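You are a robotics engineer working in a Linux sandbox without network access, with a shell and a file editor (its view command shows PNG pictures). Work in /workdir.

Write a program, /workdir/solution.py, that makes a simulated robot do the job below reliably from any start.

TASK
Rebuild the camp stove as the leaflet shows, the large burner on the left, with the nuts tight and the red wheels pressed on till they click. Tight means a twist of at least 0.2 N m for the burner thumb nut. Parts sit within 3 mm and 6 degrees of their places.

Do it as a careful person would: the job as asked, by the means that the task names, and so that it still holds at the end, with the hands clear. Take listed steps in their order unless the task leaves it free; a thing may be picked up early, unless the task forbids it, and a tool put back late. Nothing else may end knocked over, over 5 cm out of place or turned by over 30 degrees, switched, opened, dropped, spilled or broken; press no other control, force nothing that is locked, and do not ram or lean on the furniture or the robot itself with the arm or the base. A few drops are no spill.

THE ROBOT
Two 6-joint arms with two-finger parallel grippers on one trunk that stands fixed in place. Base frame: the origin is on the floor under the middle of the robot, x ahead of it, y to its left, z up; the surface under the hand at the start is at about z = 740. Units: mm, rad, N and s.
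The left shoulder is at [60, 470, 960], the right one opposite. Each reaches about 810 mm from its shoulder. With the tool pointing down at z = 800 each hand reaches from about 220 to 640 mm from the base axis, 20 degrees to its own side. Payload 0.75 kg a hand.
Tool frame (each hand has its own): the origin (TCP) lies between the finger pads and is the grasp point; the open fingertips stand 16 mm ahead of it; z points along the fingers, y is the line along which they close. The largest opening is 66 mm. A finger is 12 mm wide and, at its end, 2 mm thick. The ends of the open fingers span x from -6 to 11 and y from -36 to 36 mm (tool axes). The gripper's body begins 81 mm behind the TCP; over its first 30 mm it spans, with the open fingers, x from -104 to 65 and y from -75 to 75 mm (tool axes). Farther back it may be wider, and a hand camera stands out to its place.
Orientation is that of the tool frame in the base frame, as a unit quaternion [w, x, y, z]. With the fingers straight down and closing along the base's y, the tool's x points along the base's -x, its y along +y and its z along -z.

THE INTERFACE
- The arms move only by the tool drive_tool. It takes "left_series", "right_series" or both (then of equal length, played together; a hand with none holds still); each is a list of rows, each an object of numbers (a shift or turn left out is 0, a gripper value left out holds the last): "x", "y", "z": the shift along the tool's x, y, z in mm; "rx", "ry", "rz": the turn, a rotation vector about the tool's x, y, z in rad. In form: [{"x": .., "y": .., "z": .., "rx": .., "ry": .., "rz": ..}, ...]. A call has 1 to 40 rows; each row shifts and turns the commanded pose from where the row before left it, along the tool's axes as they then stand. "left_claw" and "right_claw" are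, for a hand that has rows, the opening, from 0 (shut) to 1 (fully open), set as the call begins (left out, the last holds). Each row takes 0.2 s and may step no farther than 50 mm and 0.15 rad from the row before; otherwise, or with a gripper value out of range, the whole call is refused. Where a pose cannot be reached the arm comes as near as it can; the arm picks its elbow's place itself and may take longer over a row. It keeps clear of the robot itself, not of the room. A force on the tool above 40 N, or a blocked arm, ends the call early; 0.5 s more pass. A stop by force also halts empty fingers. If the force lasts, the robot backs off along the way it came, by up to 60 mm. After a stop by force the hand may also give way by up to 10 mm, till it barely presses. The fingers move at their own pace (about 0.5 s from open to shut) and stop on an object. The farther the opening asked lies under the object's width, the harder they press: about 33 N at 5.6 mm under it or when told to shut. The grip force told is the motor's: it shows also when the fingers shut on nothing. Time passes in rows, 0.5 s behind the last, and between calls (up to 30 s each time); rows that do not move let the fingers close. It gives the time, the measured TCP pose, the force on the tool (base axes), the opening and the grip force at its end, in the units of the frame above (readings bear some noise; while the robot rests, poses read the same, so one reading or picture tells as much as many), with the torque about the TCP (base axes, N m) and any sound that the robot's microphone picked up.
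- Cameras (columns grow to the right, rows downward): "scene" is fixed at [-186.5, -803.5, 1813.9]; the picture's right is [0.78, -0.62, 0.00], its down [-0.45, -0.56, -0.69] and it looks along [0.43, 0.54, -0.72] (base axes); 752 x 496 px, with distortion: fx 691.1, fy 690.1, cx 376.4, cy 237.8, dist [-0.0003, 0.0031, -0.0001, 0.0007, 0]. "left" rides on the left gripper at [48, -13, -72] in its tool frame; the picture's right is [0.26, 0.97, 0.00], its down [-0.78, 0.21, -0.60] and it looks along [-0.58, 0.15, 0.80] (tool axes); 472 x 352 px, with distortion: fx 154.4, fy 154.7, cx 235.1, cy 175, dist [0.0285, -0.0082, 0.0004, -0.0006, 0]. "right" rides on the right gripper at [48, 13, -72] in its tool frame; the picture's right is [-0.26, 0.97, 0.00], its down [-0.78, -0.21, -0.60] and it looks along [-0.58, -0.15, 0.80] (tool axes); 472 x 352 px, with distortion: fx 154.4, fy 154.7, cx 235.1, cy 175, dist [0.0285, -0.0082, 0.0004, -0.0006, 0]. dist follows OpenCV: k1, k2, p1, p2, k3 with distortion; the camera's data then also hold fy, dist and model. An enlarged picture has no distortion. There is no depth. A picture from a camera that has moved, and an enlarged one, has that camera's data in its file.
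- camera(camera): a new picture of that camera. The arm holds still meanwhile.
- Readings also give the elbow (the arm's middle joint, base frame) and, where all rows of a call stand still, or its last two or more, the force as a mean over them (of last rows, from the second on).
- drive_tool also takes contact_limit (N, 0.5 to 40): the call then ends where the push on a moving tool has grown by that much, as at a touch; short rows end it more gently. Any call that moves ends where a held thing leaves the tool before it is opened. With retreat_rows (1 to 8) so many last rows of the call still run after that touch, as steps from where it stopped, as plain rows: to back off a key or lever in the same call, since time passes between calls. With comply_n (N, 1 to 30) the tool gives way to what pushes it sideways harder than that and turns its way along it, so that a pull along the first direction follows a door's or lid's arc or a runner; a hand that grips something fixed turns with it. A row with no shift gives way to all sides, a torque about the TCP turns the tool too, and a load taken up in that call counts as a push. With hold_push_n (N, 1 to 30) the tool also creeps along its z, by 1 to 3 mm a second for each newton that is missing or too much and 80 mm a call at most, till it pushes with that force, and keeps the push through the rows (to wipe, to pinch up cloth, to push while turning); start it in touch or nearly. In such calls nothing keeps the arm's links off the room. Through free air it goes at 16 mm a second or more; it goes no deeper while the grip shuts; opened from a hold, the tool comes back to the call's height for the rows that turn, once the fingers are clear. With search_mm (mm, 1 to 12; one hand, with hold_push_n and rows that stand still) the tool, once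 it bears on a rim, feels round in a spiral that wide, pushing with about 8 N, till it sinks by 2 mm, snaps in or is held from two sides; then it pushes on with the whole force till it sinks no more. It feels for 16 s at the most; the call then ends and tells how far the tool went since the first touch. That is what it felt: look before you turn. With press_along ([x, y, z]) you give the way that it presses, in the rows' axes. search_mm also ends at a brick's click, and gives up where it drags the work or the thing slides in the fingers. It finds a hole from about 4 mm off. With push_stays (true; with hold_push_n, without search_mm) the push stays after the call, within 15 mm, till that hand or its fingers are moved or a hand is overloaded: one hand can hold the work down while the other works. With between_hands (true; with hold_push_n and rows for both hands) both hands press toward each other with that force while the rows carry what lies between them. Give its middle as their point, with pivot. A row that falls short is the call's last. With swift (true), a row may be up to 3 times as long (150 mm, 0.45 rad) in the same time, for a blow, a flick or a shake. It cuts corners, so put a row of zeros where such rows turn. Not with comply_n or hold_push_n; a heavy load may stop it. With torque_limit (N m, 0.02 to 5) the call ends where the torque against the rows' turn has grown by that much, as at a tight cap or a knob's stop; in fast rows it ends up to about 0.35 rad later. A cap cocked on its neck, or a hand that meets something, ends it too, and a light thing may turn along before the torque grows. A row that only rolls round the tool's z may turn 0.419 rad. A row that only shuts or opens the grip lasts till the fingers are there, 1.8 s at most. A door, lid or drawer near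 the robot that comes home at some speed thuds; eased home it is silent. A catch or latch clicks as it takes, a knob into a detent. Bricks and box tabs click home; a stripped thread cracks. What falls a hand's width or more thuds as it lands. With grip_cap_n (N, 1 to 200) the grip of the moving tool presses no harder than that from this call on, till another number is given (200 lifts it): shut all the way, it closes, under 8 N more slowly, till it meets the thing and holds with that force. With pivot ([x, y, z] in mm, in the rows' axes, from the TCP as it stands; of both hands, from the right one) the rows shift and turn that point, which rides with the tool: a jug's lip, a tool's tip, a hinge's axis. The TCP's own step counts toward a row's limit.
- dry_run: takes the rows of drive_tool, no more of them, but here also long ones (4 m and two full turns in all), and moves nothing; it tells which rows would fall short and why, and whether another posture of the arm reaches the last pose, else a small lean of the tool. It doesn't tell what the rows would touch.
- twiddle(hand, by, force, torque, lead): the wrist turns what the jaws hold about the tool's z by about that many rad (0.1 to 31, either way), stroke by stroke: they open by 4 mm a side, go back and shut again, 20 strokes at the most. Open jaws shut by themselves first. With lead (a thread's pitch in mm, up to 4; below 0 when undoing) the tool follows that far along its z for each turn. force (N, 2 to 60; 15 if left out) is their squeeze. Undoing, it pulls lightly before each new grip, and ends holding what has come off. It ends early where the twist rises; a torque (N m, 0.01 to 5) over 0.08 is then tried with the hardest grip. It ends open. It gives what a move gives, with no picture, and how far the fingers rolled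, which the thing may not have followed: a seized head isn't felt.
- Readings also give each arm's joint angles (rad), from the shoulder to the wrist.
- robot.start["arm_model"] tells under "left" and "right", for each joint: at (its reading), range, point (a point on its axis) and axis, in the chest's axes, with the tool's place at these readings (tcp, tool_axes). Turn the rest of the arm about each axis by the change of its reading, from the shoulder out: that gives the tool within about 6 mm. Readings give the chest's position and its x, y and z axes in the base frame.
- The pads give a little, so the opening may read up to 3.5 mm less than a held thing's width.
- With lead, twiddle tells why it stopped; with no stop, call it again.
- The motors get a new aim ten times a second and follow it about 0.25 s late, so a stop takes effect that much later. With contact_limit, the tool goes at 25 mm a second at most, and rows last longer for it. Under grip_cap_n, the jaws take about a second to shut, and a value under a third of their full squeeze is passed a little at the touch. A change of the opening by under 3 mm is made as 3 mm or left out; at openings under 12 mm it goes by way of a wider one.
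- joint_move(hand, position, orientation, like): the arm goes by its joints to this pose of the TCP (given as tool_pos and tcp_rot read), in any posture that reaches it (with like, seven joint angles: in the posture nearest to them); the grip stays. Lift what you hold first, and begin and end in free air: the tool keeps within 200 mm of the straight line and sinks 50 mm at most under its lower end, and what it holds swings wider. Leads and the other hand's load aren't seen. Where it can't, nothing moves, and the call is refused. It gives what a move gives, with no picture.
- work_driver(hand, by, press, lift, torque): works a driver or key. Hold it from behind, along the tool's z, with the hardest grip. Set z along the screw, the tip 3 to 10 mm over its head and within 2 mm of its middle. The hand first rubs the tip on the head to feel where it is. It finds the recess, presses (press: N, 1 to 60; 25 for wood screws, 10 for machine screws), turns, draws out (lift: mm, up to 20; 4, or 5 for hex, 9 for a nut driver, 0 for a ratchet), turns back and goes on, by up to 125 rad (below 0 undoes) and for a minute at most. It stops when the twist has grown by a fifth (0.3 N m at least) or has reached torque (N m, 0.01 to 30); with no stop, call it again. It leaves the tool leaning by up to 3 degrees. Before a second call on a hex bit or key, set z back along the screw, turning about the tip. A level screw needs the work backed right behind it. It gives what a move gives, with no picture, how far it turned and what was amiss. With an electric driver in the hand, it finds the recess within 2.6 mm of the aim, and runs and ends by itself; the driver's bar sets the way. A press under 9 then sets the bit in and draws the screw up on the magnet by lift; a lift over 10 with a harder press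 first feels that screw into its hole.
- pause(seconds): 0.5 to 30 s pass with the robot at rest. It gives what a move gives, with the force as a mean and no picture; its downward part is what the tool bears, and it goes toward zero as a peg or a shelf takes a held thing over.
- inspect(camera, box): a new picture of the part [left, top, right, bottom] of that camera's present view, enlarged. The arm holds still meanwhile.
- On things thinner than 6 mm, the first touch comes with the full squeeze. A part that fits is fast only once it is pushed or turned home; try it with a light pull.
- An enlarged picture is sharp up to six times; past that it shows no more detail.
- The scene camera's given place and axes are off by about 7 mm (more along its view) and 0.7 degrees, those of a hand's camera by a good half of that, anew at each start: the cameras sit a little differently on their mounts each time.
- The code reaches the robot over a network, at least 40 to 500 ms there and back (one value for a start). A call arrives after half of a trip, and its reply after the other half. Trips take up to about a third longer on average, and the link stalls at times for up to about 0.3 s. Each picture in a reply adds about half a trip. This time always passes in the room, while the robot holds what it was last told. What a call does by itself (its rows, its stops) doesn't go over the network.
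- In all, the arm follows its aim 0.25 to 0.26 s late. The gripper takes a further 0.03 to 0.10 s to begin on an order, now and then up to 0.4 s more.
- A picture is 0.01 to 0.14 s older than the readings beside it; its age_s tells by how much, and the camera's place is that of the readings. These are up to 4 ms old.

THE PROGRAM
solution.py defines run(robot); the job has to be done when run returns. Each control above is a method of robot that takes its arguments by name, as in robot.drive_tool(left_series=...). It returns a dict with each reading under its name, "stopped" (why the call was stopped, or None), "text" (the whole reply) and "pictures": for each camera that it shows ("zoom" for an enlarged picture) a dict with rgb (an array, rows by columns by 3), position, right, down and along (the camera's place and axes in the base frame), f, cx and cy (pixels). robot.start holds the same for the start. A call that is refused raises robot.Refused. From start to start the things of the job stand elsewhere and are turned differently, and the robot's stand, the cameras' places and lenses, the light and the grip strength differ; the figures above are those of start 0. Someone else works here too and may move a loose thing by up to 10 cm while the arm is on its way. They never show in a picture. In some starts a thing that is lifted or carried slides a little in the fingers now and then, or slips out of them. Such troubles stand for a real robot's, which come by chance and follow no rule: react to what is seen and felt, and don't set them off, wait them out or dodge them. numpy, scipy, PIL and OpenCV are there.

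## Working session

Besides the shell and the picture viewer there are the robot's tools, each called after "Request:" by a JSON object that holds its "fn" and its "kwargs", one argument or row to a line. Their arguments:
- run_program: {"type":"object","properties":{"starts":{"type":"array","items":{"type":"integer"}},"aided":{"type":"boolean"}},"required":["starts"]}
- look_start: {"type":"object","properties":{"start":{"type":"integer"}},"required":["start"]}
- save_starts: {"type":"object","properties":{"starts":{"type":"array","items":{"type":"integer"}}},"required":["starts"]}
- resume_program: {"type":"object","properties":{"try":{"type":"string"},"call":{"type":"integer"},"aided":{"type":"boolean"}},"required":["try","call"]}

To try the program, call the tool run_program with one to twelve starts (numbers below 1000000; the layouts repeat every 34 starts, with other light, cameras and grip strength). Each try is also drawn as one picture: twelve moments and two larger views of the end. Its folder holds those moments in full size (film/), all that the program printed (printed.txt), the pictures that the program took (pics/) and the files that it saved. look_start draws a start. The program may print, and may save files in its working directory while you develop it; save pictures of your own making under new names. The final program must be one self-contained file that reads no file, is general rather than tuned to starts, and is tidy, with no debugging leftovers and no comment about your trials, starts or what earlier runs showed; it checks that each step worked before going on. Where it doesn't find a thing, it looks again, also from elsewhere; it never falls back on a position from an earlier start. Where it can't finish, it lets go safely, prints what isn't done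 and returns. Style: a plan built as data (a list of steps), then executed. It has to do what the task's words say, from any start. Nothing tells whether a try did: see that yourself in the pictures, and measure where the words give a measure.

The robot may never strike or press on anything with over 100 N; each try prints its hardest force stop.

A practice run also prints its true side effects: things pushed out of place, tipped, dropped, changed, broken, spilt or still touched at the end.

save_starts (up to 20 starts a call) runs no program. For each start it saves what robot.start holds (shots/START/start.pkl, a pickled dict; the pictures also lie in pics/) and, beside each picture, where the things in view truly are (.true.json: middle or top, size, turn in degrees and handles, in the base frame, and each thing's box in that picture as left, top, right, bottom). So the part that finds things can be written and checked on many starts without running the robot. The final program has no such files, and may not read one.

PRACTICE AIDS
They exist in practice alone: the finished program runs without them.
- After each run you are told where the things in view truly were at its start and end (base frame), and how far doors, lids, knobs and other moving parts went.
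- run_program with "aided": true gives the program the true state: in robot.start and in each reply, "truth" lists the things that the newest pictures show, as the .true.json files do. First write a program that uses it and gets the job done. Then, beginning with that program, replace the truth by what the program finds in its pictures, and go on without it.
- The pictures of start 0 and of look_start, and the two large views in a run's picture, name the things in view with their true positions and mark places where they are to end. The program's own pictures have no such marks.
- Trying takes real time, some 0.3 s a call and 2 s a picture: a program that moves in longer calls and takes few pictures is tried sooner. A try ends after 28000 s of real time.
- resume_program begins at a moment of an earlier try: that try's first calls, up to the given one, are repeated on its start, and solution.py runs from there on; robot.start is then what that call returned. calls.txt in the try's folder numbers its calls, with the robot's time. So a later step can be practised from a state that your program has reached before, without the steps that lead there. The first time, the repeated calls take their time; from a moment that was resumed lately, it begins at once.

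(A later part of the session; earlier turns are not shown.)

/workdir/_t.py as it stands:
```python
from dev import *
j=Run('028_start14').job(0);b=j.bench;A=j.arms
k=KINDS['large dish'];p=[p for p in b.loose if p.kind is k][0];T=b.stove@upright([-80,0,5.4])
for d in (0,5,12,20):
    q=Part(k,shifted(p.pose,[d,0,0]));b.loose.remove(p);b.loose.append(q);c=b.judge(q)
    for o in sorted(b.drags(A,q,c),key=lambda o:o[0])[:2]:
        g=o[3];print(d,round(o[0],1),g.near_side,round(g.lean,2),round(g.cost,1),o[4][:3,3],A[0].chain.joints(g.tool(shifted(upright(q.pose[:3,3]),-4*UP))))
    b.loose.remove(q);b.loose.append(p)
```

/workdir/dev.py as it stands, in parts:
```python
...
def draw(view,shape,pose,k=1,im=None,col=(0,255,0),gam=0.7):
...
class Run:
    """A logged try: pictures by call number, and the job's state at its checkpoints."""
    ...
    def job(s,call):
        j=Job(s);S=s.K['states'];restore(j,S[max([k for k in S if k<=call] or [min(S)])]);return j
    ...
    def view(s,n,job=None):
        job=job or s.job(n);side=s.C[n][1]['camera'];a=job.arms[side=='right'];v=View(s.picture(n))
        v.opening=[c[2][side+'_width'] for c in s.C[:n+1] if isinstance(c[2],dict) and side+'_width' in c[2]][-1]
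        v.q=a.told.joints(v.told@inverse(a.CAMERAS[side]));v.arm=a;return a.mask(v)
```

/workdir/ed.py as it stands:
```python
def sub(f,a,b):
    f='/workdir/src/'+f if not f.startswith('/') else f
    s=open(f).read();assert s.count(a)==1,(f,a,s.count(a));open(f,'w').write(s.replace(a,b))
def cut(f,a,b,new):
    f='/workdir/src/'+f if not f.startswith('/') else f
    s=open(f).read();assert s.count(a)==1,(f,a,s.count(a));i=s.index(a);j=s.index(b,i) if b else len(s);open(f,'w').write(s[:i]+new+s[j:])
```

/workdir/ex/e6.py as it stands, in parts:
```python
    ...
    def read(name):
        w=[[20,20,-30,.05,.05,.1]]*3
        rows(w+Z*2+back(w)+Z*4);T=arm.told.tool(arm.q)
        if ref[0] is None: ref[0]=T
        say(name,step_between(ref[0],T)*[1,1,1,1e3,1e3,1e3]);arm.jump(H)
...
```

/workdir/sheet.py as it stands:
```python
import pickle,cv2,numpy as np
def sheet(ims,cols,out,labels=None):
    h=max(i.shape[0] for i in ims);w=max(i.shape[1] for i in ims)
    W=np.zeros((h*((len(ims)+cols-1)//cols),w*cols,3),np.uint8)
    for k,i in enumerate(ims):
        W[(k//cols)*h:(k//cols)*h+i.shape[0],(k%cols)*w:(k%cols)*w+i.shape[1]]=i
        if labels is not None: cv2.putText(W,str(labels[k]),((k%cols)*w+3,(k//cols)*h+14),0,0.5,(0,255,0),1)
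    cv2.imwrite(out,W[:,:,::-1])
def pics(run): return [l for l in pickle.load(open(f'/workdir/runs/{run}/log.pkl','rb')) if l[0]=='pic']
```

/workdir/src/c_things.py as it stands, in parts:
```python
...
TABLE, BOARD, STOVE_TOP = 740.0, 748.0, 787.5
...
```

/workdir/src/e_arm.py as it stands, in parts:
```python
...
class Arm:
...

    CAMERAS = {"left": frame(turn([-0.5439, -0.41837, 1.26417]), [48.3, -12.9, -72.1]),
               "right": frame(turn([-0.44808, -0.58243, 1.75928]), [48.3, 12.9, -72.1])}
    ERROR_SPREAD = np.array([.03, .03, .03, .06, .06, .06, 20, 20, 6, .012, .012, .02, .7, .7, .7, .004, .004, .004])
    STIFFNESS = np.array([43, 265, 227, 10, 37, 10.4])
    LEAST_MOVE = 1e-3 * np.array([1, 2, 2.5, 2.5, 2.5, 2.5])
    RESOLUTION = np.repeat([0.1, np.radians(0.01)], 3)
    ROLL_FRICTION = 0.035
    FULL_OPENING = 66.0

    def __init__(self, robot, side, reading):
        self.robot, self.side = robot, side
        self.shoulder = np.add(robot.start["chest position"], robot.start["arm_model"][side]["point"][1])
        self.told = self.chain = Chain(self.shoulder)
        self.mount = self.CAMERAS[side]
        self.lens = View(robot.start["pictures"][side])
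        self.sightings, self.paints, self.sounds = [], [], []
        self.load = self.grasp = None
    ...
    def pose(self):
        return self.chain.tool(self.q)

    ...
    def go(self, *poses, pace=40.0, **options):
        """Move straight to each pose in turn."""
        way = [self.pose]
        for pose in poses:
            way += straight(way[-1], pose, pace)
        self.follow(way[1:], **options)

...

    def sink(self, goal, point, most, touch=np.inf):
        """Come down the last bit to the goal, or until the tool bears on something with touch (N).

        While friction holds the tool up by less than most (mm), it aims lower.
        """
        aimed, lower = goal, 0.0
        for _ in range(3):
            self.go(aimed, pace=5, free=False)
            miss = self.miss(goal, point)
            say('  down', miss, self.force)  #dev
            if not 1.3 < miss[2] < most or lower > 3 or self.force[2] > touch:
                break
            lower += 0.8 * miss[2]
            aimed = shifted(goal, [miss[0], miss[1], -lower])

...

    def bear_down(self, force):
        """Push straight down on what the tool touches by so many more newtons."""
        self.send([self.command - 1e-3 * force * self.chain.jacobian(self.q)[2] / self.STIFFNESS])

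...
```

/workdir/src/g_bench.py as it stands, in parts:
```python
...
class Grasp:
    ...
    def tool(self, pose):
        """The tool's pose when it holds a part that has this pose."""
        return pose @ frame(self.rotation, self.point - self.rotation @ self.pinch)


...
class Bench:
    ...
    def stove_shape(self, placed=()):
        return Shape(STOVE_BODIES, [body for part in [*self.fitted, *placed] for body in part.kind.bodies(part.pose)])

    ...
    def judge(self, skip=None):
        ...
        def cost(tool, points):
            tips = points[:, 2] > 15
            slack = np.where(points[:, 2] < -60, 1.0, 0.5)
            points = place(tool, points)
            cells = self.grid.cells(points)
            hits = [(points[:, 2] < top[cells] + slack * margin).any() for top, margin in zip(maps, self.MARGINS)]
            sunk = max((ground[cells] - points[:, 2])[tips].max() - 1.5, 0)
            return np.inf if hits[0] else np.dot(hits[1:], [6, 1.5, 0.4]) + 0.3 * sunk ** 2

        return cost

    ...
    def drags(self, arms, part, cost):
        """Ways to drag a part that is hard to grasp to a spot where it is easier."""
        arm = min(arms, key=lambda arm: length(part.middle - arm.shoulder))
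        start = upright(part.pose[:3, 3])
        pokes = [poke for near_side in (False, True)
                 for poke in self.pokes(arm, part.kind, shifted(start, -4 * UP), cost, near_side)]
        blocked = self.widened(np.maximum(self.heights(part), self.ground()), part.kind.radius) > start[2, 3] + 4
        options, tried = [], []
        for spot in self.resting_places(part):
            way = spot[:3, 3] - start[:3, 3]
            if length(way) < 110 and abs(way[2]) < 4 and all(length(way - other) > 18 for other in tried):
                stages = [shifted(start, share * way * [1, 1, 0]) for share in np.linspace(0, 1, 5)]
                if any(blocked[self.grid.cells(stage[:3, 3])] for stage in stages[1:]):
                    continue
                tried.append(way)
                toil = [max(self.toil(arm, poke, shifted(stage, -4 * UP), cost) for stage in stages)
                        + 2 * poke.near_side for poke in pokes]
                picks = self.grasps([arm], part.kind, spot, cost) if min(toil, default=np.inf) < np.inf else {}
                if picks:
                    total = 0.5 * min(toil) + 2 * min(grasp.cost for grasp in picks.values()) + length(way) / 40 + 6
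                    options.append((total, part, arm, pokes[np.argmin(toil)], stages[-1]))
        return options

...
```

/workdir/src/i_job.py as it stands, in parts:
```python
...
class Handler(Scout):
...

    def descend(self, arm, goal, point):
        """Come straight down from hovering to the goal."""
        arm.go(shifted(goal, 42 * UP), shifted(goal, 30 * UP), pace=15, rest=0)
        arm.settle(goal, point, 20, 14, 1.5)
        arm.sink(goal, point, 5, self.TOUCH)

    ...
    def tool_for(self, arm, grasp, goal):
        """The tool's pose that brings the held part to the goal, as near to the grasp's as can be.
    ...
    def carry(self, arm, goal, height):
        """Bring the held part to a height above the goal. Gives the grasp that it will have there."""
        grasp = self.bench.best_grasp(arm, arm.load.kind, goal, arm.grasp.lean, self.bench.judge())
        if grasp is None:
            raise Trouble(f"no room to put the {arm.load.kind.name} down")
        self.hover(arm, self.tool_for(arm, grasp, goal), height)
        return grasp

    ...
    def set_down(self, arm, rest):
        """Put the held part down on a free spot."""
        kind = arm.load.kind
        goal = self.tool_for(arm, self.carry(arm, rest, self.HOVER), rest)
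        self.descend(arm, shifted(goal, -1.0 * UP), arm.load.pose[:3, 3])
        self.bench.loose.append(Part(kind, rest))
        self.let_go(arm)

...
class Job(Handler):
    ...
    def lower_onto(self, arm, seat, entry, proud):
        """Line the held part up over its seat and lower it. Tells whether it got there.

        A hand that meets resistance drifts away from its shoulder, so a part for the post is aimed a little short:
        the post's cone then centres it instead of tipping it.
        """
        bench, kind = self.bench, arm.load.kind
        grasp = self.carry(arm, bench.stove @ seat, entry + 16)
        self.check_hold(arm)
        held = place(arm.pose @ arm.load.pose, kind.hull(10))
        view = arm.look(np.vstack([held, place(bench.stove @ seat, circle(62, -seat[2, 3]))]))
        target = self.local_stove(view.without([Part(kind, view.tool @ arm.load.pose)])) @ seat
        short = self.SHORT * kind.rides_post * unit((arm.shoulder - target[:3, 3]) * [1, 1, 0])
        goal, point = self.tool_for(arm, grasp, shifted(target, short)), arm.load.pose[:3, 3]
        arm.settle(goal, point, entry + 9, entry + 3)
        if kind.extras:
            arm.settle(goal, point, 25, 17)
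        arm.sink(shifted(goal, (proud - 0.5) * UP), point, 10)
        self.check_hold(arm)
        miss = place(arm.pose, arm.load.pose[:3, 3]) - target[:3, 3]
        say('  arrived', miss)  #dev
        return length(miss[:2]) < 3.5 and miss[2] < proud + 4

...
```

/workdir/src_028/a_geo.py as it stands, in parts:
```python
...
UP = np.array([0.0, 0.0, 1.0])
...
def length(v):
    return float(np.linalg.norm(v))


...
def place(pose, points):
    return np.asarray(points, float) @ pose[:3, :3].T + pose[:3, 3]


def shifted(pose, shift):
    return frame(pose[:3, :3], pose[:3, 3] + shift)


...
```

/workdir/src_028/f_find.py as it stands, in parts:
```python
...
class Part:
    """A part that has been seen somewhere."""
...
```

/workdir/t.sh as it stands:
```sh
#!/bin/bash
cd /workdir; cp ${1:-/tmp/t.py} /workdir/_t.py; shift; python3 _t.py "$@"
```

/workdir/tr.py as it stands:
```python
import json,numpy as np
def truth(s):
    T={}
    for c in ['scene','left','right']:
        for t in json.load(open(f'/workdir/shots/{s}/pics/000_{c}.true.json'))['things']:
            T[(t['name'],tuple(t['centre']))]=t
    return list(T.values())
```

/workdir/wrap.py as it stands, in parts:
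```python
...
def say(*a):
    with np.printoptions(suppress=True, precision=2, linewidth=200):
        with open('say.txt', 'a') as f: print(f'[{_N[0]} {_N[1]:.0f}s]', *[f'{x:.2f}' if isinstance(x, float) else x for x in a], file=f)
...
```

```bash
cd /workdir && cat > /tmp/t.py <<'E'
import glob,re,numpy as np
np.set_printoptions(suppress=True,linewidth=200,precision=1)
V=lambda l:np.array(re.findall(r'\[([^\]]*)\]',l)[1].split(),float)
D=[];U=[];n=0;long=0
for f in sorted(glob.glob('runs/02[89]_*/say.txt')):
    L=open(f).read().splitlines();seq=[]
    for l in L:
        if ' level ' in l: seq.append(V(l)[2])
        elif '   grip ' in l:
            n+=1
            if seq:
                s=seq+[V(l)[2]];lower=0
                for a,b in zip(s,s[1:]):
                    lower=0.7*a+(lower if lower*a>0 else 0)
                    (D if a>0 else U).append((a,-lower,b))
                if len(seq)>2: print(f[9:16],np.array(s));long+=1
            seq=[]
D=np.array(D);U=np.array(U);print(n,len(D),len(U),long)
for nm,X in (('down',D),('up',U)):
    print(nm,'result-aim pct',np.percentile(X[:,2]-X[:,1],[5,25,50,75,95]),'result',np.percentile(X[:,2],[5,25,50,75,95]))
E
python3 /tmp/t.py; for s in 35 45 54 53 34; do echo == $s; grep -B7 -A1 TROUBLE runs/029_start$s/say.txt | cut -c1-150 | grep -v "local stove"; done
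```

```text
start18 [-5.9  7.6 -5.2  3.2  6.1  4.8]
start21 [ 3.  -3.6  5.4 -0.8]
start21 [-2.8  6.3 -2.   2.4]
start22 [-3.7  3.   3.3 -3.8  1.6]
start24 [ 5.4 -2.6 -2.9  5.2 -2.8 -2.8]
start25 [ 6.3 -3.6  5.8 -3.7  2.3]
start25 [-4.1  4.3 -2.5  1. ]
start25 [ 4.  -2.7 -2.1  2.7]
start25 [ 3.9 -2.  -2.2 -0.3]
start25 [ 6.7 -2.3  3.7 -2.5 -2.3  0.4]
start25 [ 5.2 -3.2  3.2 -1.7]
start27 [ 4.8 -4.7  4.6 -4.8 11.1 12.3]
start27 [-4.7  4.7 -4.6  2.7]
start27 [ 4.6 -4.3  6.8 -4.4  9.   9.8]
start27 [ 5.5 -2.1 -2.1  8.1 -2.4 -2.3]
start27 [ 5.9 -3.5 -2.   4.9 -3.4 -4.2]
start27 [-3.7  3.8 -4.   2.6]
start28 [-5.   5.4 -4.1  3. ]
start28 [-4.5  3.6 -3.3  3.3 -4.5 -4.7]
start28 [-3.8  5.4 -4.7  5.1 -4.8 -4.7]
start28 [ 5.9 -3.1 -2.6  3.4 -3.3 -3.3]
start28 [-3.   5.1 -3.4  3.7]
start28 [-2.   4.1 -3.1  3.3 -2.9 -3.2]
start29 [-4.9  6.8 -5.   0.4]
start29 [ 4.5 -3.4  3.2 -3.3  1.9]
start29 [-4.5  7.9 -4.1  5.2 -4.  -4.5]
start29 [ 8.5 -2.6 -2.4 -0.1]
start29 [ 9.7 -2.9  4.3 -2.3  3.6  3.4]
start29 [11.4 -2.  -2.5  1.4]
start29 [-2.5 -2.2 -2.1 -0.6]
start30 [ 7.  -4.8  3.2  1.7]
start30 [ 6.  -4.   5.7 -0.8]
start31 [ 5.2 -4.5  5.8 -5.5 -0.8]
start31 [-2.1  4.2 -5.5  8.2 -6.2 -6.1]
start31 [-4.8  5.4 -3.2 -3.   6.3  7.9]
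start31 [-2.9  4.5 -3.4  3.9 -2.6 -3. ]
start31 [-2.2  6.2 -3.2 -0.4]
start35 [ 5.5 -3.  -2.3  0.9]
start40 [ 6.7 -3.6  7.5 -3.6]
start40 [ 7.4 -2.3  4.9  1.5]
start40 [ 7.  -2.5 -2.6  4.1 -1.9]
start44 [-2.9  6.9 -4.  -4.2 -0.1]
start44 [-2.5  3.4 -2.6 -2.7]
start44 [ 5.4 -2.8  4.7 -1.1]
start44 [ 3.9 -3.3  5.4 -2.6  6.8 10.7]
start45 [ 7.2 -4.3  3.4 -0.9]
start45 [ 5.5 -2.3  3.1 -4.3 -2.  -2.5]
start45 [ 3.3 -2.9  3.8 -2.2]
start45 [-2.5  7.  -3.8  2.3]
start45 [ 5.4 -2.9  6.3 -4.4  5.3  5.8]
start45 [-2.5 -3.1  3.8 -2.5]
start48 [-4.9  4.  -4.7  2.8]
start48 [-2.2  6.6 -4.  -4.5  5.1  5.2]
start48 [-4.3  4.1 -4.4 -0.4]
start48 [ 5.  -2.6  4.5 -1.2]
start50 [-5.3  3.3 -4.   7.4 -5.2 -5.3]
start50 [-2.5  6.6 -4.2 -4.   3.1]
start50 [ 5.6 -3.3  3.6 -4.   3.1  3.1]
start50 [-3.6  5.4 -3.4 -2.2  1.7]
start50 [-2.4  4.7 -2.5 -0.7]
start51 [-2.8  6.5 -2.8  3.8 -2.8 -2.7]
start53 [ 6.5 -2.5  4.2 -0.3]
start53 [-2.3  6.  -2.5  1.7]
start54 [ 4.  -2.4  6.  -1.1]
start54 [-2.2 -2.3  5.3 -1.5]
start54 [ 5.1 -2.3 -2.3  1.4]
start54 [ 5.  -5.1  5.8 -2.8  5.5 13.5]
start54 [-2.6  5.5 -3.2 -2.3  5.   5.1]
start54 [-4.1  5.  -3.2  1.3]
start54 [-4.   4.1 -2.1  8.3 -4.8 -4.2]
start54 [-4.1  4.1 -3.6  5.8 -4.6 -4.7]
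start54 [-3.8  6.  -4.8  5.6 -4.6 -4.4]
start54 [-3.3  5.3 -3.6  3.  -3.  -3. ]
start54 [-2.8  3.5 -3.9  2.4]
start54 [-2.   3.4 -3.6  3.2 -3.5 -2.9]
start54 [ 3.  -2.8  4.2 -3.2  6.   6.2]
start54 [-3.1  4.5 -3.4  3. ]
start57 [ 4.4 -3.6  8.4 -5.7  3.3]
start57 [ 3.1 -2.9  3.7 -2.6]
start57 [ 6.8 -4.4  5.6 -2.9 -1.7]
898 245 345 80
down result-aim pct [-1.4 -0.1  0.8  2.2  6.1] result [-4.8 -3.6 -2.5 -1.5  3.4]
up result-aim pct [-5.6 -3.  -0.4  1.2  4.4] result [-3.2 -0.6  1.9  3.6  6.6]
== 35
[72 145s]   gripped 32.40 33.20 [0.79 0.27 0.26]
[78 156s]   down [ 0.1  -0.94  2.05] [ 2.2 -2.3  6.3]
[79 158s]   down [ 0.11 -1.1   2.06] [-9.5 12.6  2.3]
[80 159s]   down [ 1.   -2.8   2.15] [-9.1 13.8  4.7]
[83 164s]    way cost 5.77 60
[83 164s] fetch large dish right Grasp 0.15 [450.  -90.  793.5] direct
[86 176s]   close look large dish 0.52 [451.33 -93.71 790.46] [ 1.33 -3.71 -3.04] 0.50
[86 176s] TROUBLE the large dish needs another grasp
[93 188s]   refound stove 0.65 1037 [-0.02  0.03 -0.54  0.13 -0.14 -0.04]
--
[130 247s]   close look large dish 0.53 [450.88 -90.53 790.28] [2.96 1.35 0.37] 2.07
[130 247s]    way cost 13.94 60
[130 247s] fetch large dish right Poke 0.00 [450.88 -90.53 790.28] [450.   -90.   784.28]
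[132 251s]   close look large dish 0.57 [451.3  -90.54 790.58] [ 0.42 -0.01  0.3 ] 2.41
[135 256s]   down [ 0.24 -0.75 -1.54] [1.5 2.3 4.1]
[136 257s]   dragged [-0.86  0.8  -0.41] [ 5.9  6.4 -3. ]
[139 260s]   close look large dish 0.57 [451.79 -89.94 790.25] [ 2.65 -0.75 -0.03] 2.21
[139 260s] TROUBLE the large dish does not come within reach
[146 272s]   refound stove 0.65 1034 [ 0.18  0.09 -0.31  0.06 -0.15  0.  ]
--
[305 556s]   gripped 54.60 54 [ 0.66  0.13 -0.65]
[311 567s]   down [-0.22 -0.48  2.2 ] [1.2 0.2 8.1]
[312 568s]   down [ 0.96 -2.68  1.95] [-5.3  9.9  6.3]
[313 570s]   down [ 2.92 -7.08  2.  ] [-6.1 10.7  8.7]
[316 575s]    way cost 3.91 60
[316 575s] fetch large ribbed ring right Grasp 0.15 [320.  20. 744.] direct
[319 588s]   close look large ribbed ring 0.14 [319.79  17.75 744.47] [-0.21 -2.25  0.47] 36.27
[319 588s] TROUBLE the large ribbed ring is not where it was
[326 599s]   refound stove 0.71 1001 [ 0.05 -0.27 -0.16  0.08 -0.04  0.  ]
== 45
[246 526s] checkpoint 7
[246 526s] STEP fit the large ribbed ring as layer 4
[246 526s]    way cost 4.10 60
[246 526s] fetch large ribbed ring left Grasp 0.15 [479.66 344.3  753.46] direct
[249 538s]   close look large ribbed ring 0.72 [479.82 344.2  753.52] [ 0.16 -0.09  0.06] 0.19
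[252 545s]   down [ 0.07 -1.02 -0.64] [-0.1  0.   3.5]
[253 546s]   gripped 53.70 54 [ 0.23 -1.02 -0.93]
[255 550s] TROUBLE the left arm stopped: stopped in row 4 (left hand): the held thing left the tool; the commanded pose is now the measured one
[262 562s]   refound stove 0.77 1277 [-0.22 -0.13  0.34 -0.15  0.03  0.  ]
--
[478 1032s]   on seat thumb nut 0.66 [-0.29  0.27  1.33 -0.28  0.16 -0.01]
[480 1036s]    grip 23.30 [0.72 0.61 0.77] -0.08
[484 1045s]    stroke 45 8.43 [0.12 0.05 0.45] []
[487 1054s]   level [ 4.56 -4.43  8.36]
[488 1056s]   level [ 4.44 -4.25 -2.97]
[488 1056s] TROUBLE out of the left arm's reach
[495 1068s]   refound stove 0.82 1119 [ 0.83  1.87  0.23  0.    0.01 -0.62]
== 54
[556 1085s]    stroke 44 32.12 [0.58 0.8  2.01] []
[559 1093s]   level [2.11 0.23 4.96]
[560 1095s]   level [-0.61 -2.02 -5.09]
[561 1097s]   level [ 0.89 -3.23  5.83]
[562 1098s]   level [ 0.02 -4.93 -2.76]
[563 1100s]   level [ 1.13 -5.82  5.45]
[564 1101s]    grip 0.00 [ 3.55 -7.74 13.46] -0.03
[564 1101s] TROUBLE the fingers missed the thumb nut
[571 1113s]   refound stove 0.84 1084 [ 2.4  -0.97  0.01 -0.08 -0.11 -0.27]
== 53
[848 1457s]   on seat red wheel 0.83 [ 0.39  0.4  -1.39 -0.38 -0.65  0.05]
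[848 1457s] checkpoint 16
[848 1457s] STEP press a red wheel on for the small burner
[848 1457s]    way cost 1.46 60
[848 1457s] fetch red wheel right Grasp 0.00 [ 285.01 -449.86  749.46] direct
[851 1467s]   close look red wheel 0.62 [ 286.68 -450.17  747.22] [ 1.66 -0.31 -2.24] 7.93
[851 1467s] TROUBLE the red wheel needs another grasp
[858 1480s]   refound stove 0.72 894 [ 0.16 -0.15  0.74  0.08 -0.08 -0.02]
[858 1480s]    way cost 2.55 60
[858 1480s] fetch red wheel right Grasp -0.15 [ 286.68 -450.17  747.22] direct
[860 1487s]   close look red wheel 0.66 [ 286.66 -450.49  749.3 ] [-0.02 -0.32  2.08] 23.24
[863 1493s]   down [-0.01 -0.31  1.75] [-8.9  1.7 20.8]
[865 1495s]   gripped 32.30 32 [ 1.47 -0.06  2.57]
[869 1503s]   in hand 0.43 0.49 0.49 59 [  0.86   1.34  -0.48  -0.19 -11.91  -0.01] 32.00
[869 1503s] TROUBLE the red wheel has tipped in the fingers
[874 1508s]   in hand 0.39 0.40 0.51 84 [-3.01 -1.16 -5.92  0.06 20.82 -0.01] 29.90
== 34
[270 523s] checkpoint 10
[270 523s] STEP fit the small plate as layer 5
[270 523s]    way cost 2.24 60
[270 523s] fetch small plate right Grasp 0.30 [ 293.38 -355.14  744.21] direct
[273 537s]   close look small plate 0.72 [ 293.9  -354.87  743.26] [ 0.52  0.27 -0.95] 0.81
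[278 545s]   down [0.1  0.69 0.75] [-0.3  2.2 12.6]
[280 548s]   gripped 42.20 44 [1.33 0.99 0.65]
[283 554s] TROUBLE the right arm stopped: stopped in row 8 (right hand): the held thing left the tool; the commanded pose is now the measured one
[291 571s]   refound stove 0.81 1209 [-0.1  -0.12  0.22 -0.07 -0.03 -0.03]
--
[323 639s] STEP screw the thumb nut tight on the large burner
[323 639s]    way cost 3.92 4.45
[323 639s]    way cost 7.89 4.85
[323 639s] fetch thumb nut left Grasp 0.00 [410.62 486.66 753.79] direct
[326 653s]   close look thumb nut 0.58 [410.68 486.36 755.17] [ 0.07 -0.3   1.39] 1.08
[330 660s]   down [ 0.81 -0.22  0.21] [2.5 0.  3.3]
[331 661s]   gripped 0.00 25 [ 0.28 -1.14 -0.19]
[331 661s] TROUBLE the fingers missed the thumb nut
[338 673s]   refound stove 0.83 1138 [ 0.12  0.15  0.03 -0.05  0.05 -0.  ]
[338 673s]    way cost 3.82 4.45
[338 673s]    way cost 7.89 4.85
[338 673s] fetch thumb nut left Grasp 0.00 [410.68 486.36 755.17] direct
[340 682s]   close look thumb nut 0.04 [412.26 485.85 755.71] [ 1.58 -0.51  0.53] 20.97
[340 682s] TROUBLE the thumb nut is not where it was
[347 694s]   refound stove 0.83 1131 [ 0.   -0.18 -0.   -0.09  0.08  0.  ]
```

```bash
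cd /workdir && cat > /tmp/t.py <<'E'
from dev import *
R=Run('029_start45')
for m in R.K['moves']:
    if 478<=m[1]<=489: print(m[1],m[0],m[2],m[3],1e3*(m[2]-m[3]))
R=Run('029_start35');j=R.job(86);ims=[]
for n in (86,130):
    v=R.view(n,j);ims.append(draw(v,j.bench.stove_shape(),j.bench.stove,1.5))
print(j.bench.stove)
cv2.imwrite('pics/a.png',np.hstack(ims)[:,:,::-1])
E
./t.sh; sed -n '/STEP fit the large dish/,/checkpoint 2/p' runs/029_start35/say.txt | grep -E "fetch|close look|gripped" | cut -c1-150; grep -E "fetch.*\] \[" runs/029_*/say.txt | cut -c1-150
```

```text
479 left [-0.78  1.08  0.47  0.36  1.52 -1.44] [-0.78  1.09  0.48  0.36  1.53 -1.44] [-1.47 -9.37 -9.2   0.56 -3.84  0.32]
480 left [-0.78  1.08  0.47  0.36  1.52 -1.44] [-0.78  1.09  0.47  0.36  1.54 -1.43] [ -2.85 -14.05   0.38  -0.18 -14.11  -3.77]
481 left [-0.73  0.78  0.97  0.22  1.08 -0.59] [-0.73  0.83  0.98  0.23  1.07 -0.6 ] [  1.07 -49.54  -8.48  -6.52   1.6    4.6 ]
482 left [-0.64  0.81  0.99 -0.08  1.06  0.44] [-0.64  0.81  1.01 -0.08  1.05  0.44] [  0.87  -3.97 -18.83  -1.92   9.57   3.33]
483 left [-0.58  1.01  0.59 -0.24  1.44  1.32] [-0.59  1.02  0.61 -0.23  1.44  1.31] [  1.69  -6.38 -15.22  -3.64   4.37   4.23]
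484 left [-0.58  1.13  0.36 -0.25  1.6   1.46] [-0.58  1.14  0.38 -0.24  1.6   1.46] [  1.16  -4.24 -20.31  -1.76   6.55   2.74]
485 left [-0.58  1.13  0.36 -0.25  1.6   1.46] [-0.58  1.14  0.37 -0.24  1.6   1.46] [  0.89  -6.91 -14.32  -1.62   2.74  -1.14]
486 left [-0.78  1.08  0.45  0.36  1.55 -1.43] [-0.78  1.07  0.49  0.35  1.53 -1.43] [ -2.51   2.43 -32.31   7.35  15.17   0.13]
487 left [-0.78  1.08  0.46  0.36  1.52 -1.43] [-0.78  1.1   0.42  0.35  1.54 -1.42] [ -2.36 -24.31  30.2    7.07 -21.57  -8.8 ]
488 left [-0.78  1.18  0.29  0.36  1.6  -1.4 ] [-0.78  1.19  0.29  0.35  1.61 -1.41] [ -1.36 -10.91   1.54   2.75  -8.97   1.36]
[[  -1.      0.      0.    458.92]
 [  -0.     -1.     -0.   -169.88]
 [  -0.      0.      1.    787.5 ]
 [   0.      0.      0.      1.  ]]
[66 122s] fetch large dish left Grasp 0.42 [587.78 113.15 754.87] [450.  -90.  787.5]
[68 138s]   close look large dish 0.66 [587.78 113.79 754.9 ] [-0.01  0.63  0.03] 0.11
[72 145s]   gripped 32.40 33.20 [0.79 0.27 0.26]
[83 164s] fetch large dish right Grasp 0.15 [450.  -90.  793.5] direct
[86 176s]   close look large dish 0.52 [451.33 -93.71 790.46] [ 1.33 -3.71 -3.04] 0.50
[93 188s] fetch large dish right Poke 0.00 [451.33 -93.71 790.46] [450.   -90.   784.46]
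[95 194s]   close look large dish 0.57 [451.57 -93.54 790.67] [0.24 0.17 0.22] 2.53
[102 204s]   close look large dish 0.57 [451.84 -91.23 790.43] [ 1.88 -0.24 -0.02] 2.28
[102 204s] fetch large dish right Poke 0.00 [451.84 -91.23 790.43] [450.   -90.   784.43]
[104 208s]   close look large dish 0.57 [451.81 -91.06 790.63] [-0.03  0.17  0.2 ] 2.58
[112 219s]   close look large dish 0.55 [451.51 -91.47 790.09] [ 3.1  -1.08 -0.35] 2.08
[112 219s] fetch large dish right Poke 0.00 [451.51 -91.47 790.09] [450.   -90.   784.09]
[114 223s]   close look large dish 0.60 [451.35 -91.12 790.13] [-0.16  0.35  0.04] 2.56
[121 232s]   close look large dish 0.56 [452.64 -89.82 789.91] [ 2.07  0.23 -0.18] 1.89
[121 232s] fetch large dish right Poke 0.05 [452.64 -89.82 789.91] [450.   -90.   783.91]
[123 236s]   close look large dish 0.57 [452.26 -89.72 789.87] [-0.38  0.1  -0.03] 2.41
[130 247s]   close look large dish 0.53 [450.88 -90.53 790.28] [2.96 1.35 0.37] 2.07
[130 247s] fetch large dish right Poke 0.00 [450.88 -90.53 790.28] [450.   -90.   784.28]
[132 251s]   close look large dish 0.57 [451.3  -90.54 790.58] [ 0.42 -0.01  0.3 ] 2.41
[139 260s]   close look large dish 0.57 [451.79 -89.94 790.25] [ 2.65 -0.75 -0.03] 2.21
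[146 272s] fetch large dish right Poke 0.00 [451.79 -89.94 790.25] [450.   -90.   784.25]
[148 278s]   close look large dish 0.61 [451.61 -89.79 791.24] [-0.18  0.15  1.  ] 3.51
[155 289s]   close look large dish 0.57 [451.56 -89.81 790.86] [1.41 0.23 0.61] 3.57
[155 289s] fetch large dish right Grasp 0.30 [451.56 -89.81 790.86] direct
[157 293s]   close look large dish 0.55 [450.35 -91.17 793.02] [-1.21 -1.36  2.17] 1.78
[161 300s]   gripped 32.40 33.20 [ 0.58 -0.64  0.14]
runs/029_start35/say.txt:[66 122s] fetch large dish left Grasp 0.42 [587.78 113.15 754.87] [450.  -90.  787.5]
runs/029_start35/say.txt:[93 188s] fetch large dish right Poke 0.00 [451.33 -93.71 790.46] [450.   -90.   784.46]
runs/029_start35/say.txt:[102 204s] fetch large dish right Poke 0.00 [451.84 -91.23 790.43] [450.   -90.   784.43]
runs/029_start35/say.txt:[112 219s] fetch large dish right Poke 0.00 [451.51 -91.47 790.09] [450.   -90.   784.09]
runs/029_start35/say.txt:[121 232s] fetch large dish right Poke 0.05 [452.64 -89.82 789.91] [450.   -90.   783.91]
runs/029_start35/say.txt:[130 247s] fetch large dish right Poke 0.00 [450.88 -90.53 790.28] [450.   -90.   784.28]
runs/029_start35/say.txt:[146 272s] fetch large dish right Poke 0.00 [451.79 -89.94 790.25] [450.   -90.   784.25]
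runs/029_start35/say.txt:[238 422s] fetch large plain ring left Grasp 0.00 [360.74 168.52 752.14] [320.  20. 740.]
runs/029_start35/say.txt:[298 537s] fetch large ribbed ring left Grasp 0.00 [433.58 184.12 752.73] [320.  20. 740.]
runs/029_start40/say.txt:[87 176s] fetch small dish right Grasp 0.42 [ 579.84 -273.87  753.87] [320. 100. 740.]
runs/029_start40/say.txt:[150 301s] fetch small ribbed ring right Grasp 0.15 [ 459.88 -252.99  751.49] [330. -60. 740.]
runs/029_start40/say.txt:[252 497s] fetch small ribbed ring right Grasp 0.00 [ 470.28 -352.77  751.64] [330. -90. 740.]
runs/029_start40/say.txt:[332 668s] fetch small plate right Grasp 0.00 [ 478.98 -485.8   749.94] [330. -90. 740.]
runs/029_start40/say.txt:[946 1798s] fetch red wheel left Grasp -0.15 [311.83 417.35 749.43] [320.  90. 740.]
runs/029_start44/say.txt:[1083 2406s] fetch red wheel right Grasp 0.00 [ 390.15 -393.05  756.45] [ 340. -100.  740.]
runs/029_start45/say.txt:[128 277s] fetch small dish right Poke 0.85 [693.18 -91.77 746.2 ] [ 720.  -190.   740.2]
runs/029_start48/say.txt:[69 134s] fetch large dish left Poke 0.70 [753.68 225.13 753.86] [710.   230.   747.96]
runs/029_start48/say.txt:[79 164s] fetch large dish left Grasp 0.62 [716.04 229.14 755.61] [570.   50.  787.5]
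runs/029_start48/say.txt:[142 281s] fetch large ribbed ring left Grasp 0.00 [566.64 299.61 752.27] [390. 130. 740.]
runs/029_start48/say.txt:[202 411s] fetch large plain ring left Grasp 0.00 [476.67 294.3  750.93] [390. 130. 740.]
runs/029_start48/say.txt:[262 530s] fetch large ribbed ring left Grasp 0.15 [592.22 202.66 752.52] [390. 130. 740.]
runs/029_start48/say.txt:[322 649s] fetch large plate left Grasp 0.00 [357.18 431.5  744.61] [390. 130. 740.]
runs/029_start48/say.txt:[360 733s] fetch small plate right Grasp -0.30 [ 435.66 -438.55  752.62] [ 530. -270.  748.]
runs/029_start48/say.txt:[1018 1881s] fetch red wheel right Grasp 0.42 [ 497.68 -423.01  757.89] [390.  60. 740.]
```

View /workdir/pics/a.png

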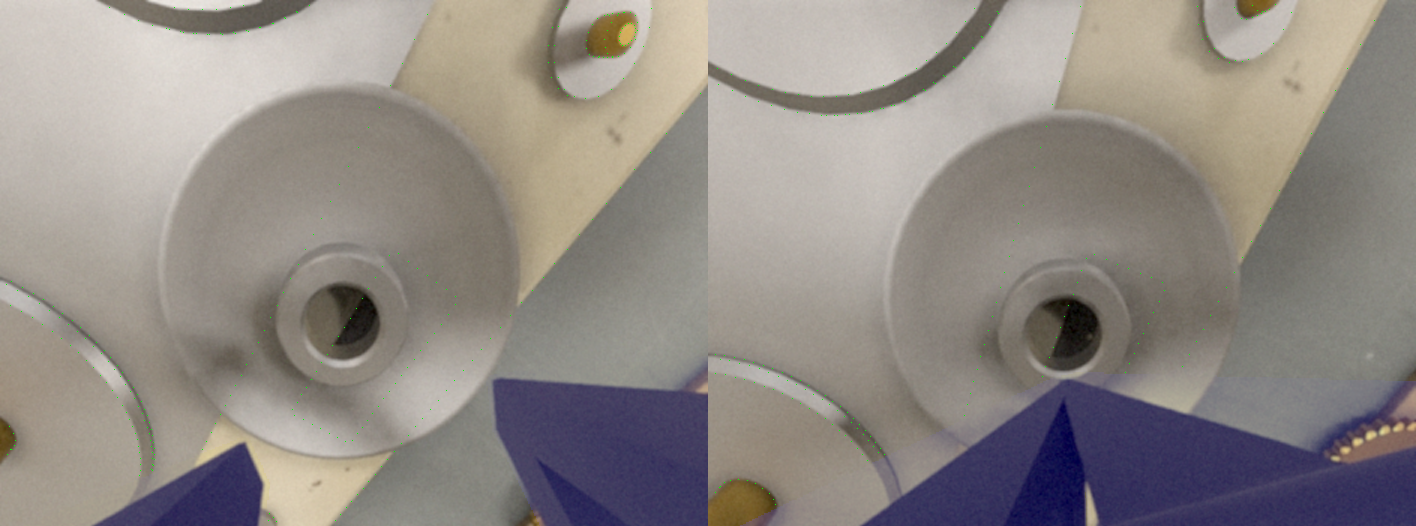

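```bash
cd /workdir && cat > _e.py <<'E'
from ed import *
cut('e_arm.py','    def sink(self, goal','    def bear_down','''    def sink(self, goal, point, least, most, touch=np.inf):
        """Come down the last bit to the goal, or until the tool bears on something with touch (N).

        While friction holds the tool up by least to most (mm), it aims lower.
        """
        aimed, lower = goal, 0.0
        for _ in range(3):
            self.go(aimed, pace=5, free=False)
            miss = self.miss(goal, point)
            say('  down', miss, self.force)  #dev
            if not least < miss[2] < most or lower > 3 or self.force[2] > touch:
                break
            lower += 0.8 * miss[2]
            aimed = shifted(goal, [*np.clip(miss[:2], -self.DRIFT, self.DRIFT), -lower])

    def level(self, goal, point, low, high):
        """Go to the goal and correct the height until a point on the tool is from low to high (mm) above its place."""
        aimed, lower = goal, 0.0
        for _ in range(6):
            self.go(aimed, pace=5, free=False)
            miss = self.miss(goal, point)
            if low < miss[2] < high:
                break
            say('  level', miss)  #dev
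            lower = lower + 0.5 * miss[2] if lower * miss[2] > 0 else 0.25 * miss[2]
            aimed = shifted(goal, [*np.clip(miss[:2], -self.DRIFT, self.DRIFT), -lower])

''')
sub('e_arm.py','''    FULL_OPENING = 66.0
''','''    FULL_OPENING, DRIFT = 66.0, 2.5
''')
sub('i_job.py','''    def descend(self, arm, goal, point):
        """Come straight down from hovering to the goal."""''','''    def descend(self, arm, goal, point, slack=1.3):
        """Come straight down from hovering to within slack (mm) of the goal."""''')
sub('i_job.py','arm.sink(goal, point, 5, self.TOUCH)','arm.sink(goal, point, slack, 5, self.TOUCH)')
sub('i_job.py','arm.sink(shifted(goal, (proud - 0.5) * UP), point, 10)','arm.sink(shifted(goal, (proud - 0.5) * UP), point, 1.3, 10)')
sub('i_job.py','''        goal = self.tool_for(arm, self.carry(arm, rest, self.HOVER), rest)
        self.descend(arm, shifted(goal, -1.0 * UP), arm.load.pose[:3, 3])
        self.bench.loose.append(Part(kind, rest))
''','''        goal, point = self.tool_for(arm, self.carry(arm, rest, self.HOVER), rest), arm.load.pose[:3, 3]
        self.descend(arm, shifted(goal, -1.0 * UP), point, 3)
        self.bench.loose.append(Part(kind, shifted(rest, arm.miss(goal, point) * [1, 1, 0])))
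''')
sub('g_bench.py','''            tips = points[:, 2] > 15
            slack = np.where(points[:, 2] < -60, 1.0, 0.5)
            points = place(tool, points)
            cells = self.grid.cells(points)
            hits = [(points[:, 2] < top[cells] + slack * margin).any() for top, margin in zip(maps, self.MARGINS)]
''','''            tips = points[:, 2] > 15
            slack = np.where(points[:, 2] < -60, 1.0, 0.5)
            works_on_stove = abs(tops[self.grid.cells(tool[:3, 3])] - STOVE_TOP) < 1
            floor = np.where(works_on_stove & (points[:, 2] > 0), STOVE_TOP + 1, 0)
            points = place(tool, points)
            cells = self.grid.cells(points)
            hits = [((points[:, 2] < top[cells] + slack * margin) & (top[cells] > floor)).any()
                    for top, margin in zip(maps, self.MARGINS)]
''')
sub('g_bench.py','if length(way) < 110 and abs(way[2]) < 4','if 15 < length(way) < 110 and abs(way[2]) < 4')
E
python3 _e.py; grep -h -B1 "tight after" runs/029_*/say.txt | grep -v '^--' | sed -e 's/.*\] \[/[/' | cut -c1-230
```

```text
[29, 23, 22, 18, 11, -1, 18, 22, 32, 32, 33, 23, 18, 24, 11, -1, 7]
[546 1077s] tight after 40.02 -0.74
[19, 13, 13, 29, 28, 30, 36]
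[747 1462s] tight after 38.22 0.35
[36, 31, 29, 23, 20]
[638 1163s] tight after 41.82 0.95
[16, 10, 4, 16, 26, 29]
[835 1541s] tight after 39.36 0.32
[8, 15, 31, 38]
[558 1118s] tight after 39.24 -0.52
[8, 16, 26, 3, -1, -5, -14, -5, 12, 17, 29, 24, 17, 13, 9, 13, -2, -7, -12]
[841 1611s] tight after 39.42 -0.73
[13, 4, 4, 18, 22, 21, 18, 21, 28, 20, 26, 29, 24, 26, 26, 19, 28, 20, 34, 23, 38, 28, 30, 24, 19, 10, 6, -2, 1, 13, 26, 41, 44, 30, 27, 18, 13, 8, 7, 18, 39]
[512 980s] tight after 39.90 -0.86
[27, 27, 26]
[724 1357s] tight after 39.18 -3.68
[-9, 14, 10, 24, 14]
[763 1684s] tight after 10.38 0.96
[18, 11, 19, 25, 11, 24, 20, 16, 21, 16, 30, 27, 28, 24, 24, 19, 30, 26, 17, 17, 16, 28, 13, 17, 5, 7, 2, 9, 18, 32, 36, 42, 38, 20, 34, 33, 27, 20, 13]
[1001 2209s] tight after 9.36 -0.39
[15, 12, 27, 14, 22, 32, 33, 32, 21, 24, 13, 39, 13, 27, 21, 18, 11, 11, 11, 4, -5, 1, 15, 22, 29, 21, 12, 11, 3, 2, -1, 2, 20, 29, 34, 45, 32, 29, 26, 13, 11]
[581 1211s] tight after 9.54 -1.11
[6, 20, 36, 43]
[817 1684s] tight after 39.18 -0.29
[5, 14, 29, 42]
[739 1372s] tight after 41.28 -8.35
[6, 25, 40, 37, 35, 39]
[963 1786s] tight after 40.14 -2.76
[3]
[650 1229s] tight after 45.24 -6.31
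[12, 8]
[853 1631s] tight after 39.12 0.96
[13, 16, 7, -6, -8, 4, 20]
[546 989s] tight after 40.38 -1.04
[14, 13, 13, 3, 4, 13, 26, 27, 29, 25, 24, 17, 13, 5]
[751 1344s] tight after 39.84 -0.48
[1, -1, -17, 10, 11, 21, 15, 9, 3, 2, 0, -7, -7, 10, 9, 18, 10, 5, 7, 4, 2, -5, 7, 10, 19, 15, 21]
[551 938s] tight after 41.22 -2.53
[22, 24, 17, 7, 14]
[757 1298s] tight after 39.30 0.66
[34, 12, 20, 27, 32, 27, 33, 21, 29, 24, 36, 25, 32, 26, 38, 28, 25, 11, 17, 8, 0, -2, -5, 9, 23, 22, 41, 31, 40]
[503 975s] tight after 38.46 0.13
[20, 17, 27, 43, 30, 28, 22, 32, 8, 19, 18, 22, 26, 33, 31, 30, 29, 19, 32, 25, 17, 6, 1, 2, 7, 5, 20, 24, 35, 28, 32, 35, 22, 19, 17, 21, 16, 8, 31]
[787 1496s] tight after 31.86 0.22
[15, 14, 11, 7, 17, 29, 34, 39]
[495 969s] tight after 39.48 -0.62
[14, 9, 2, 6, 13, 25, 31, 33]
[701 1363s] tight after 39.48 0.78
```

```bash
cd /workdir && for s in 51 53 54 40 35; do echo == $s; grep -E "stroke.*\[-?[0-9]+(, -?[0-9]+)*\]$|tighten|tight after" runs/029_start$s/say.txt | sed -e 's/\[[ 0-9.-]*\] \[/[/' | cut -c1-260; done; ls ex; grep -l twiddle ex/* runs/*/solution.py | head
```

```text
== 51
[341 620s] tighten right 0.62 38
[464 879s]    stroke 37 6.04 [-16, -12, -13, 2]
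[475 898s]    stroke 37 3.82 [-7, -2, -5, -12, -13, 1, 3]
[491 924s]    stroke 37 1.60 [-9, -4, -3, -8, 3, 19, 20]
[532 970s]    stroke 37 -0.62 [5, 16, 26, 19, 24, 27, 13, 14, 25, 9, 20, 25, 30, 23, 28, 12, 8, 14, 3, -2, -14, 3, 12, 23, 13, 9, 7, 2, -8, -4, 2, 15, 24, 27, 24, 18, 14]
[544 986s]    stroke 7 -1.04 [13, 16, 7, -6, -8, 4, 20]
[546 989s] tight after 40.38 -1.04
[570 1027s] tighten right 0.00 51
[668 1237s]    stroke 50 6.36 [3, -1, 2, 0]
[681 1259s]    stroke 50 3.36 [1, 2, -1, 3, 3, 7, 8, 9, 10]
[731 1315s]    stroke 50 0.36 [13, 17, 9, 8, 19, 18, 14, 11, 11, 8, 6, 0, 16, 17, 16, 18, 19, 24, 21, 23, 26, 17, 20, 29, 11, 20, 22, 17, 11, 8, 5, 6, 21, 21, 26, 20, 23, 19, 15, 11, 13, 8, 6, 15, 25]
[749 1340s]    stroke 14 -0.48 [14, 13, 13, 3, 4, 13, 26, 27, 29, 25, 24, 17, 13, 5]
[751 1344s] tight after 39.84 -0.48
== 53
[304 539s] tighten left 0.70 31
[450 807s]    stroke 30 6.29 [-19, -10, -7]
[462 826s]    stroke 30 4.49 [-13, -16, -4, -9, -4]
[471 841s]    stroke 30 2.69 [-16, -13, -11, -19, -1]
[480 856s]    stroke 30 0.89 [-1, 4, 3, 11, 22]
[518 899s]    stroke 30 -0.91 [-16, 4, 17, 22, 19, 28, 4, 6, 1, -8, -10, 5, 15, 27, 14, 8, 4, 2, -4, -7, 7, 17, 24, 16, 11, 6, 11, 12, 7, 7]
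[549 934s]    stroke 27 -2.53 [1, -1, -17, 10, 11, 21, 15, 9, 3, 2, 0, -7, -7, 10, 9, 18, 10, 5, 7, 4, 2, -5, 7, 10, 19, 15, 21]
[551 938s] tight after 41.22 -2.53
[577 987s] tighten right 0.00 51
[678 1198s]    stroke 50 6.96 [-4, -1]
[691 1221s]    stroke 50 3.96 [5, 3, 1, 2, 0, 2, 2, 5, 14]
[746 1280s]    stroke 50 0.96 [12, 11, 11, 10, 15, 15, 15, 12, 19, 21, 15, 21, 18, 19, 15, 15, 14, 10, 0, 6, 17, 17, 17, 18, 24, 23, 20, 24, 24, 27, 22, 26, 20, 18, 18, 14, 3, 2, 7, 16, 22, 25, 23, 18, 10, 12, 12, 9, 7, 5]
[755 1295s]    stroke 5 0.66 [22, 24, 17, 7, 14]
[757 1298s] tight after 39.30 0.66
== 54
[315 614s] tighten left 0.70 39
[437 874s]    stroke 38 6.43 [-15, -13, -11, 9]
[452 900s]    stroke 38 4.15 [8, 3, -14, -24, -13, -8, -11]
[466 925s]    stroke 38 1.87 [5, 1, -12, 4, -10, 10, 18]
[501 970s]    stroke 29 0.13 [34, 12, 20, 27, 32, 27, 33, 21, 29, 24, 36, 25, 32, 26, 38, 28, 25, 11, 17, 8, 0, -2, -5, 9, 23, 22, 41, 31, 40]
[503 975s] tight after 38.46 0.13
[529 1026s] tighten right 0.50 45
[571 1113s] tighten right 0.62 45
[708 1377s]    stroke 44 7.84 [-10]
[725 1406s]    stroke 44 5.20 [-7, -6, -9, -12, -16, -6, 4, 2]
[738 1430s]    stroke 44 2.56 [9, -13, -1, -9, 9, -2, 20, 20, 19]
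[785 1490s]    stroke 39 0.22 [20, 17, 27, 43, 30, 28, 22, 32, 8, 19, 18, 22, 26, 33, 31, 30, 29, 19, 32, 25, 17, 6, 1, 2, 7, 5, 20, 24, 35, 28, 32, 35, 22, 19, 17, 21, 16, 8, 31]
[787 1496s] tight after 31.86 0.22
== 40
[392 793s] tighten left 0.15 51
[495 1026s]    stroke 50 5.72 [-1, -2, -1, 1, -4, 3]
[508 1050s]    stroke 50 2.72 [-4, 0, -2, -3, -2, -5, -1, 2, 4]
[548 1100s]    stroke 50 -0.28 [9, 4, 15, 12, 15, 19, 10, 22, 23, 22, 23, 27, 20, 28, 27, 25, 23, 33, 33, 32, 26, 20, 12, 13, 6, 3, 12, 30, 29, 39, 39, 36, 18, 20, 21]
[556 1115s]    stroke 4 -0.52 [8, 15, 31, 38]
[558 1118s] tight after 39.24 -0.52
[582 1159s] tighten left 0.80 23
[751 1482s]    stroke 22 7.01 [-16, -21]
[760 1496s]    stroke 22 5.69 [-13, -21, -6, -23]
[768 1509s]    stroke 22 4.37 [-13, -18, -10, -16]
[777 1525s]    stroke 22 3.05 [-13, -14, -7, 0]
[785 1538s]    stroke 22 1.73 [-11, 3, 4, 28]
[812 1571s]    stroke 22 0.41 [-8, -8, 15, 11, 22, 14, 25, 21, 20, 20, 24, 29, 27, 24, 30, 24, 23, 21, 20, 11, 10, 1]
[839 1607s]    stroke 19 -0.73 [8, 16, 26, 3, -1, -5, -14, -5, 12, 17, 29, 24, 17, 13, 9, 13, -2, -7, -12]
[841 1611s] tight after 39.42 -0.73
== 35
[433 796s] tighten right 0.15 51
[544 1044s]    stroke 50 6.77 [-1, 2]
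[579 1088s]    stroke 50 3.77 [4, 8, 12, 16, 20, 18, 19, 25, 26, 26, 26, 25, 29, 31, 32, 32, 27, 28, 20, 22, 19, 10, 4, 7, 31, 31, 34, 38, 37, 29]
[626 1144s]    stroke 42 1.25 [16, 6, 13, 24, 30, 38, 37, 31, 24, 22, 14, 13, 3, 17, 23, 35, 33, 27, 20, 13, 11, 12, 8, 14, 25, 32, 25, 24, 20, 14, 5, 5, 9, 24, 33, 33, 26, 24, 16, 18, 10, 3]
[636 1159s]    stroke 5 0.95 [36, 31, 29, 23, 20]
[638 1163s] tight after 41.82 0.95
[662 1208s] tighten right 0.00 51
[760 1436s]    stroke 50 6.68 [0, 4, 3, -1]
[773 1460s]    stroke 50 3.68 [0, -3, 1, -3, 0, 3, 5, 10, 6]
[823 1519s]    stroke 50 0.68 [12, 11, 14, 12, 16, 13, 14, 17, 17, 20, 16, 26, 18, 18, 16, 17, 17, 19, 16, 26, 24, 33, 26, 22, 21, 25, 26, 23, 25, 22, 20, 16, 7, 8, 14, 21, 33, 28, 30, 31, 34, 29, 33, 30, 31]
[833 1537s]    stroke 6 0.32 [16, 10, 4, 16, 26, 29]
[835 1541s] tight after 39.36 0.32
e1.py
e2.py
e3.py
e4.py
e5.py
e6.py
e7.py
e8.py
ring.py
ex/e4.py
runs/015_start3/solution.py
```

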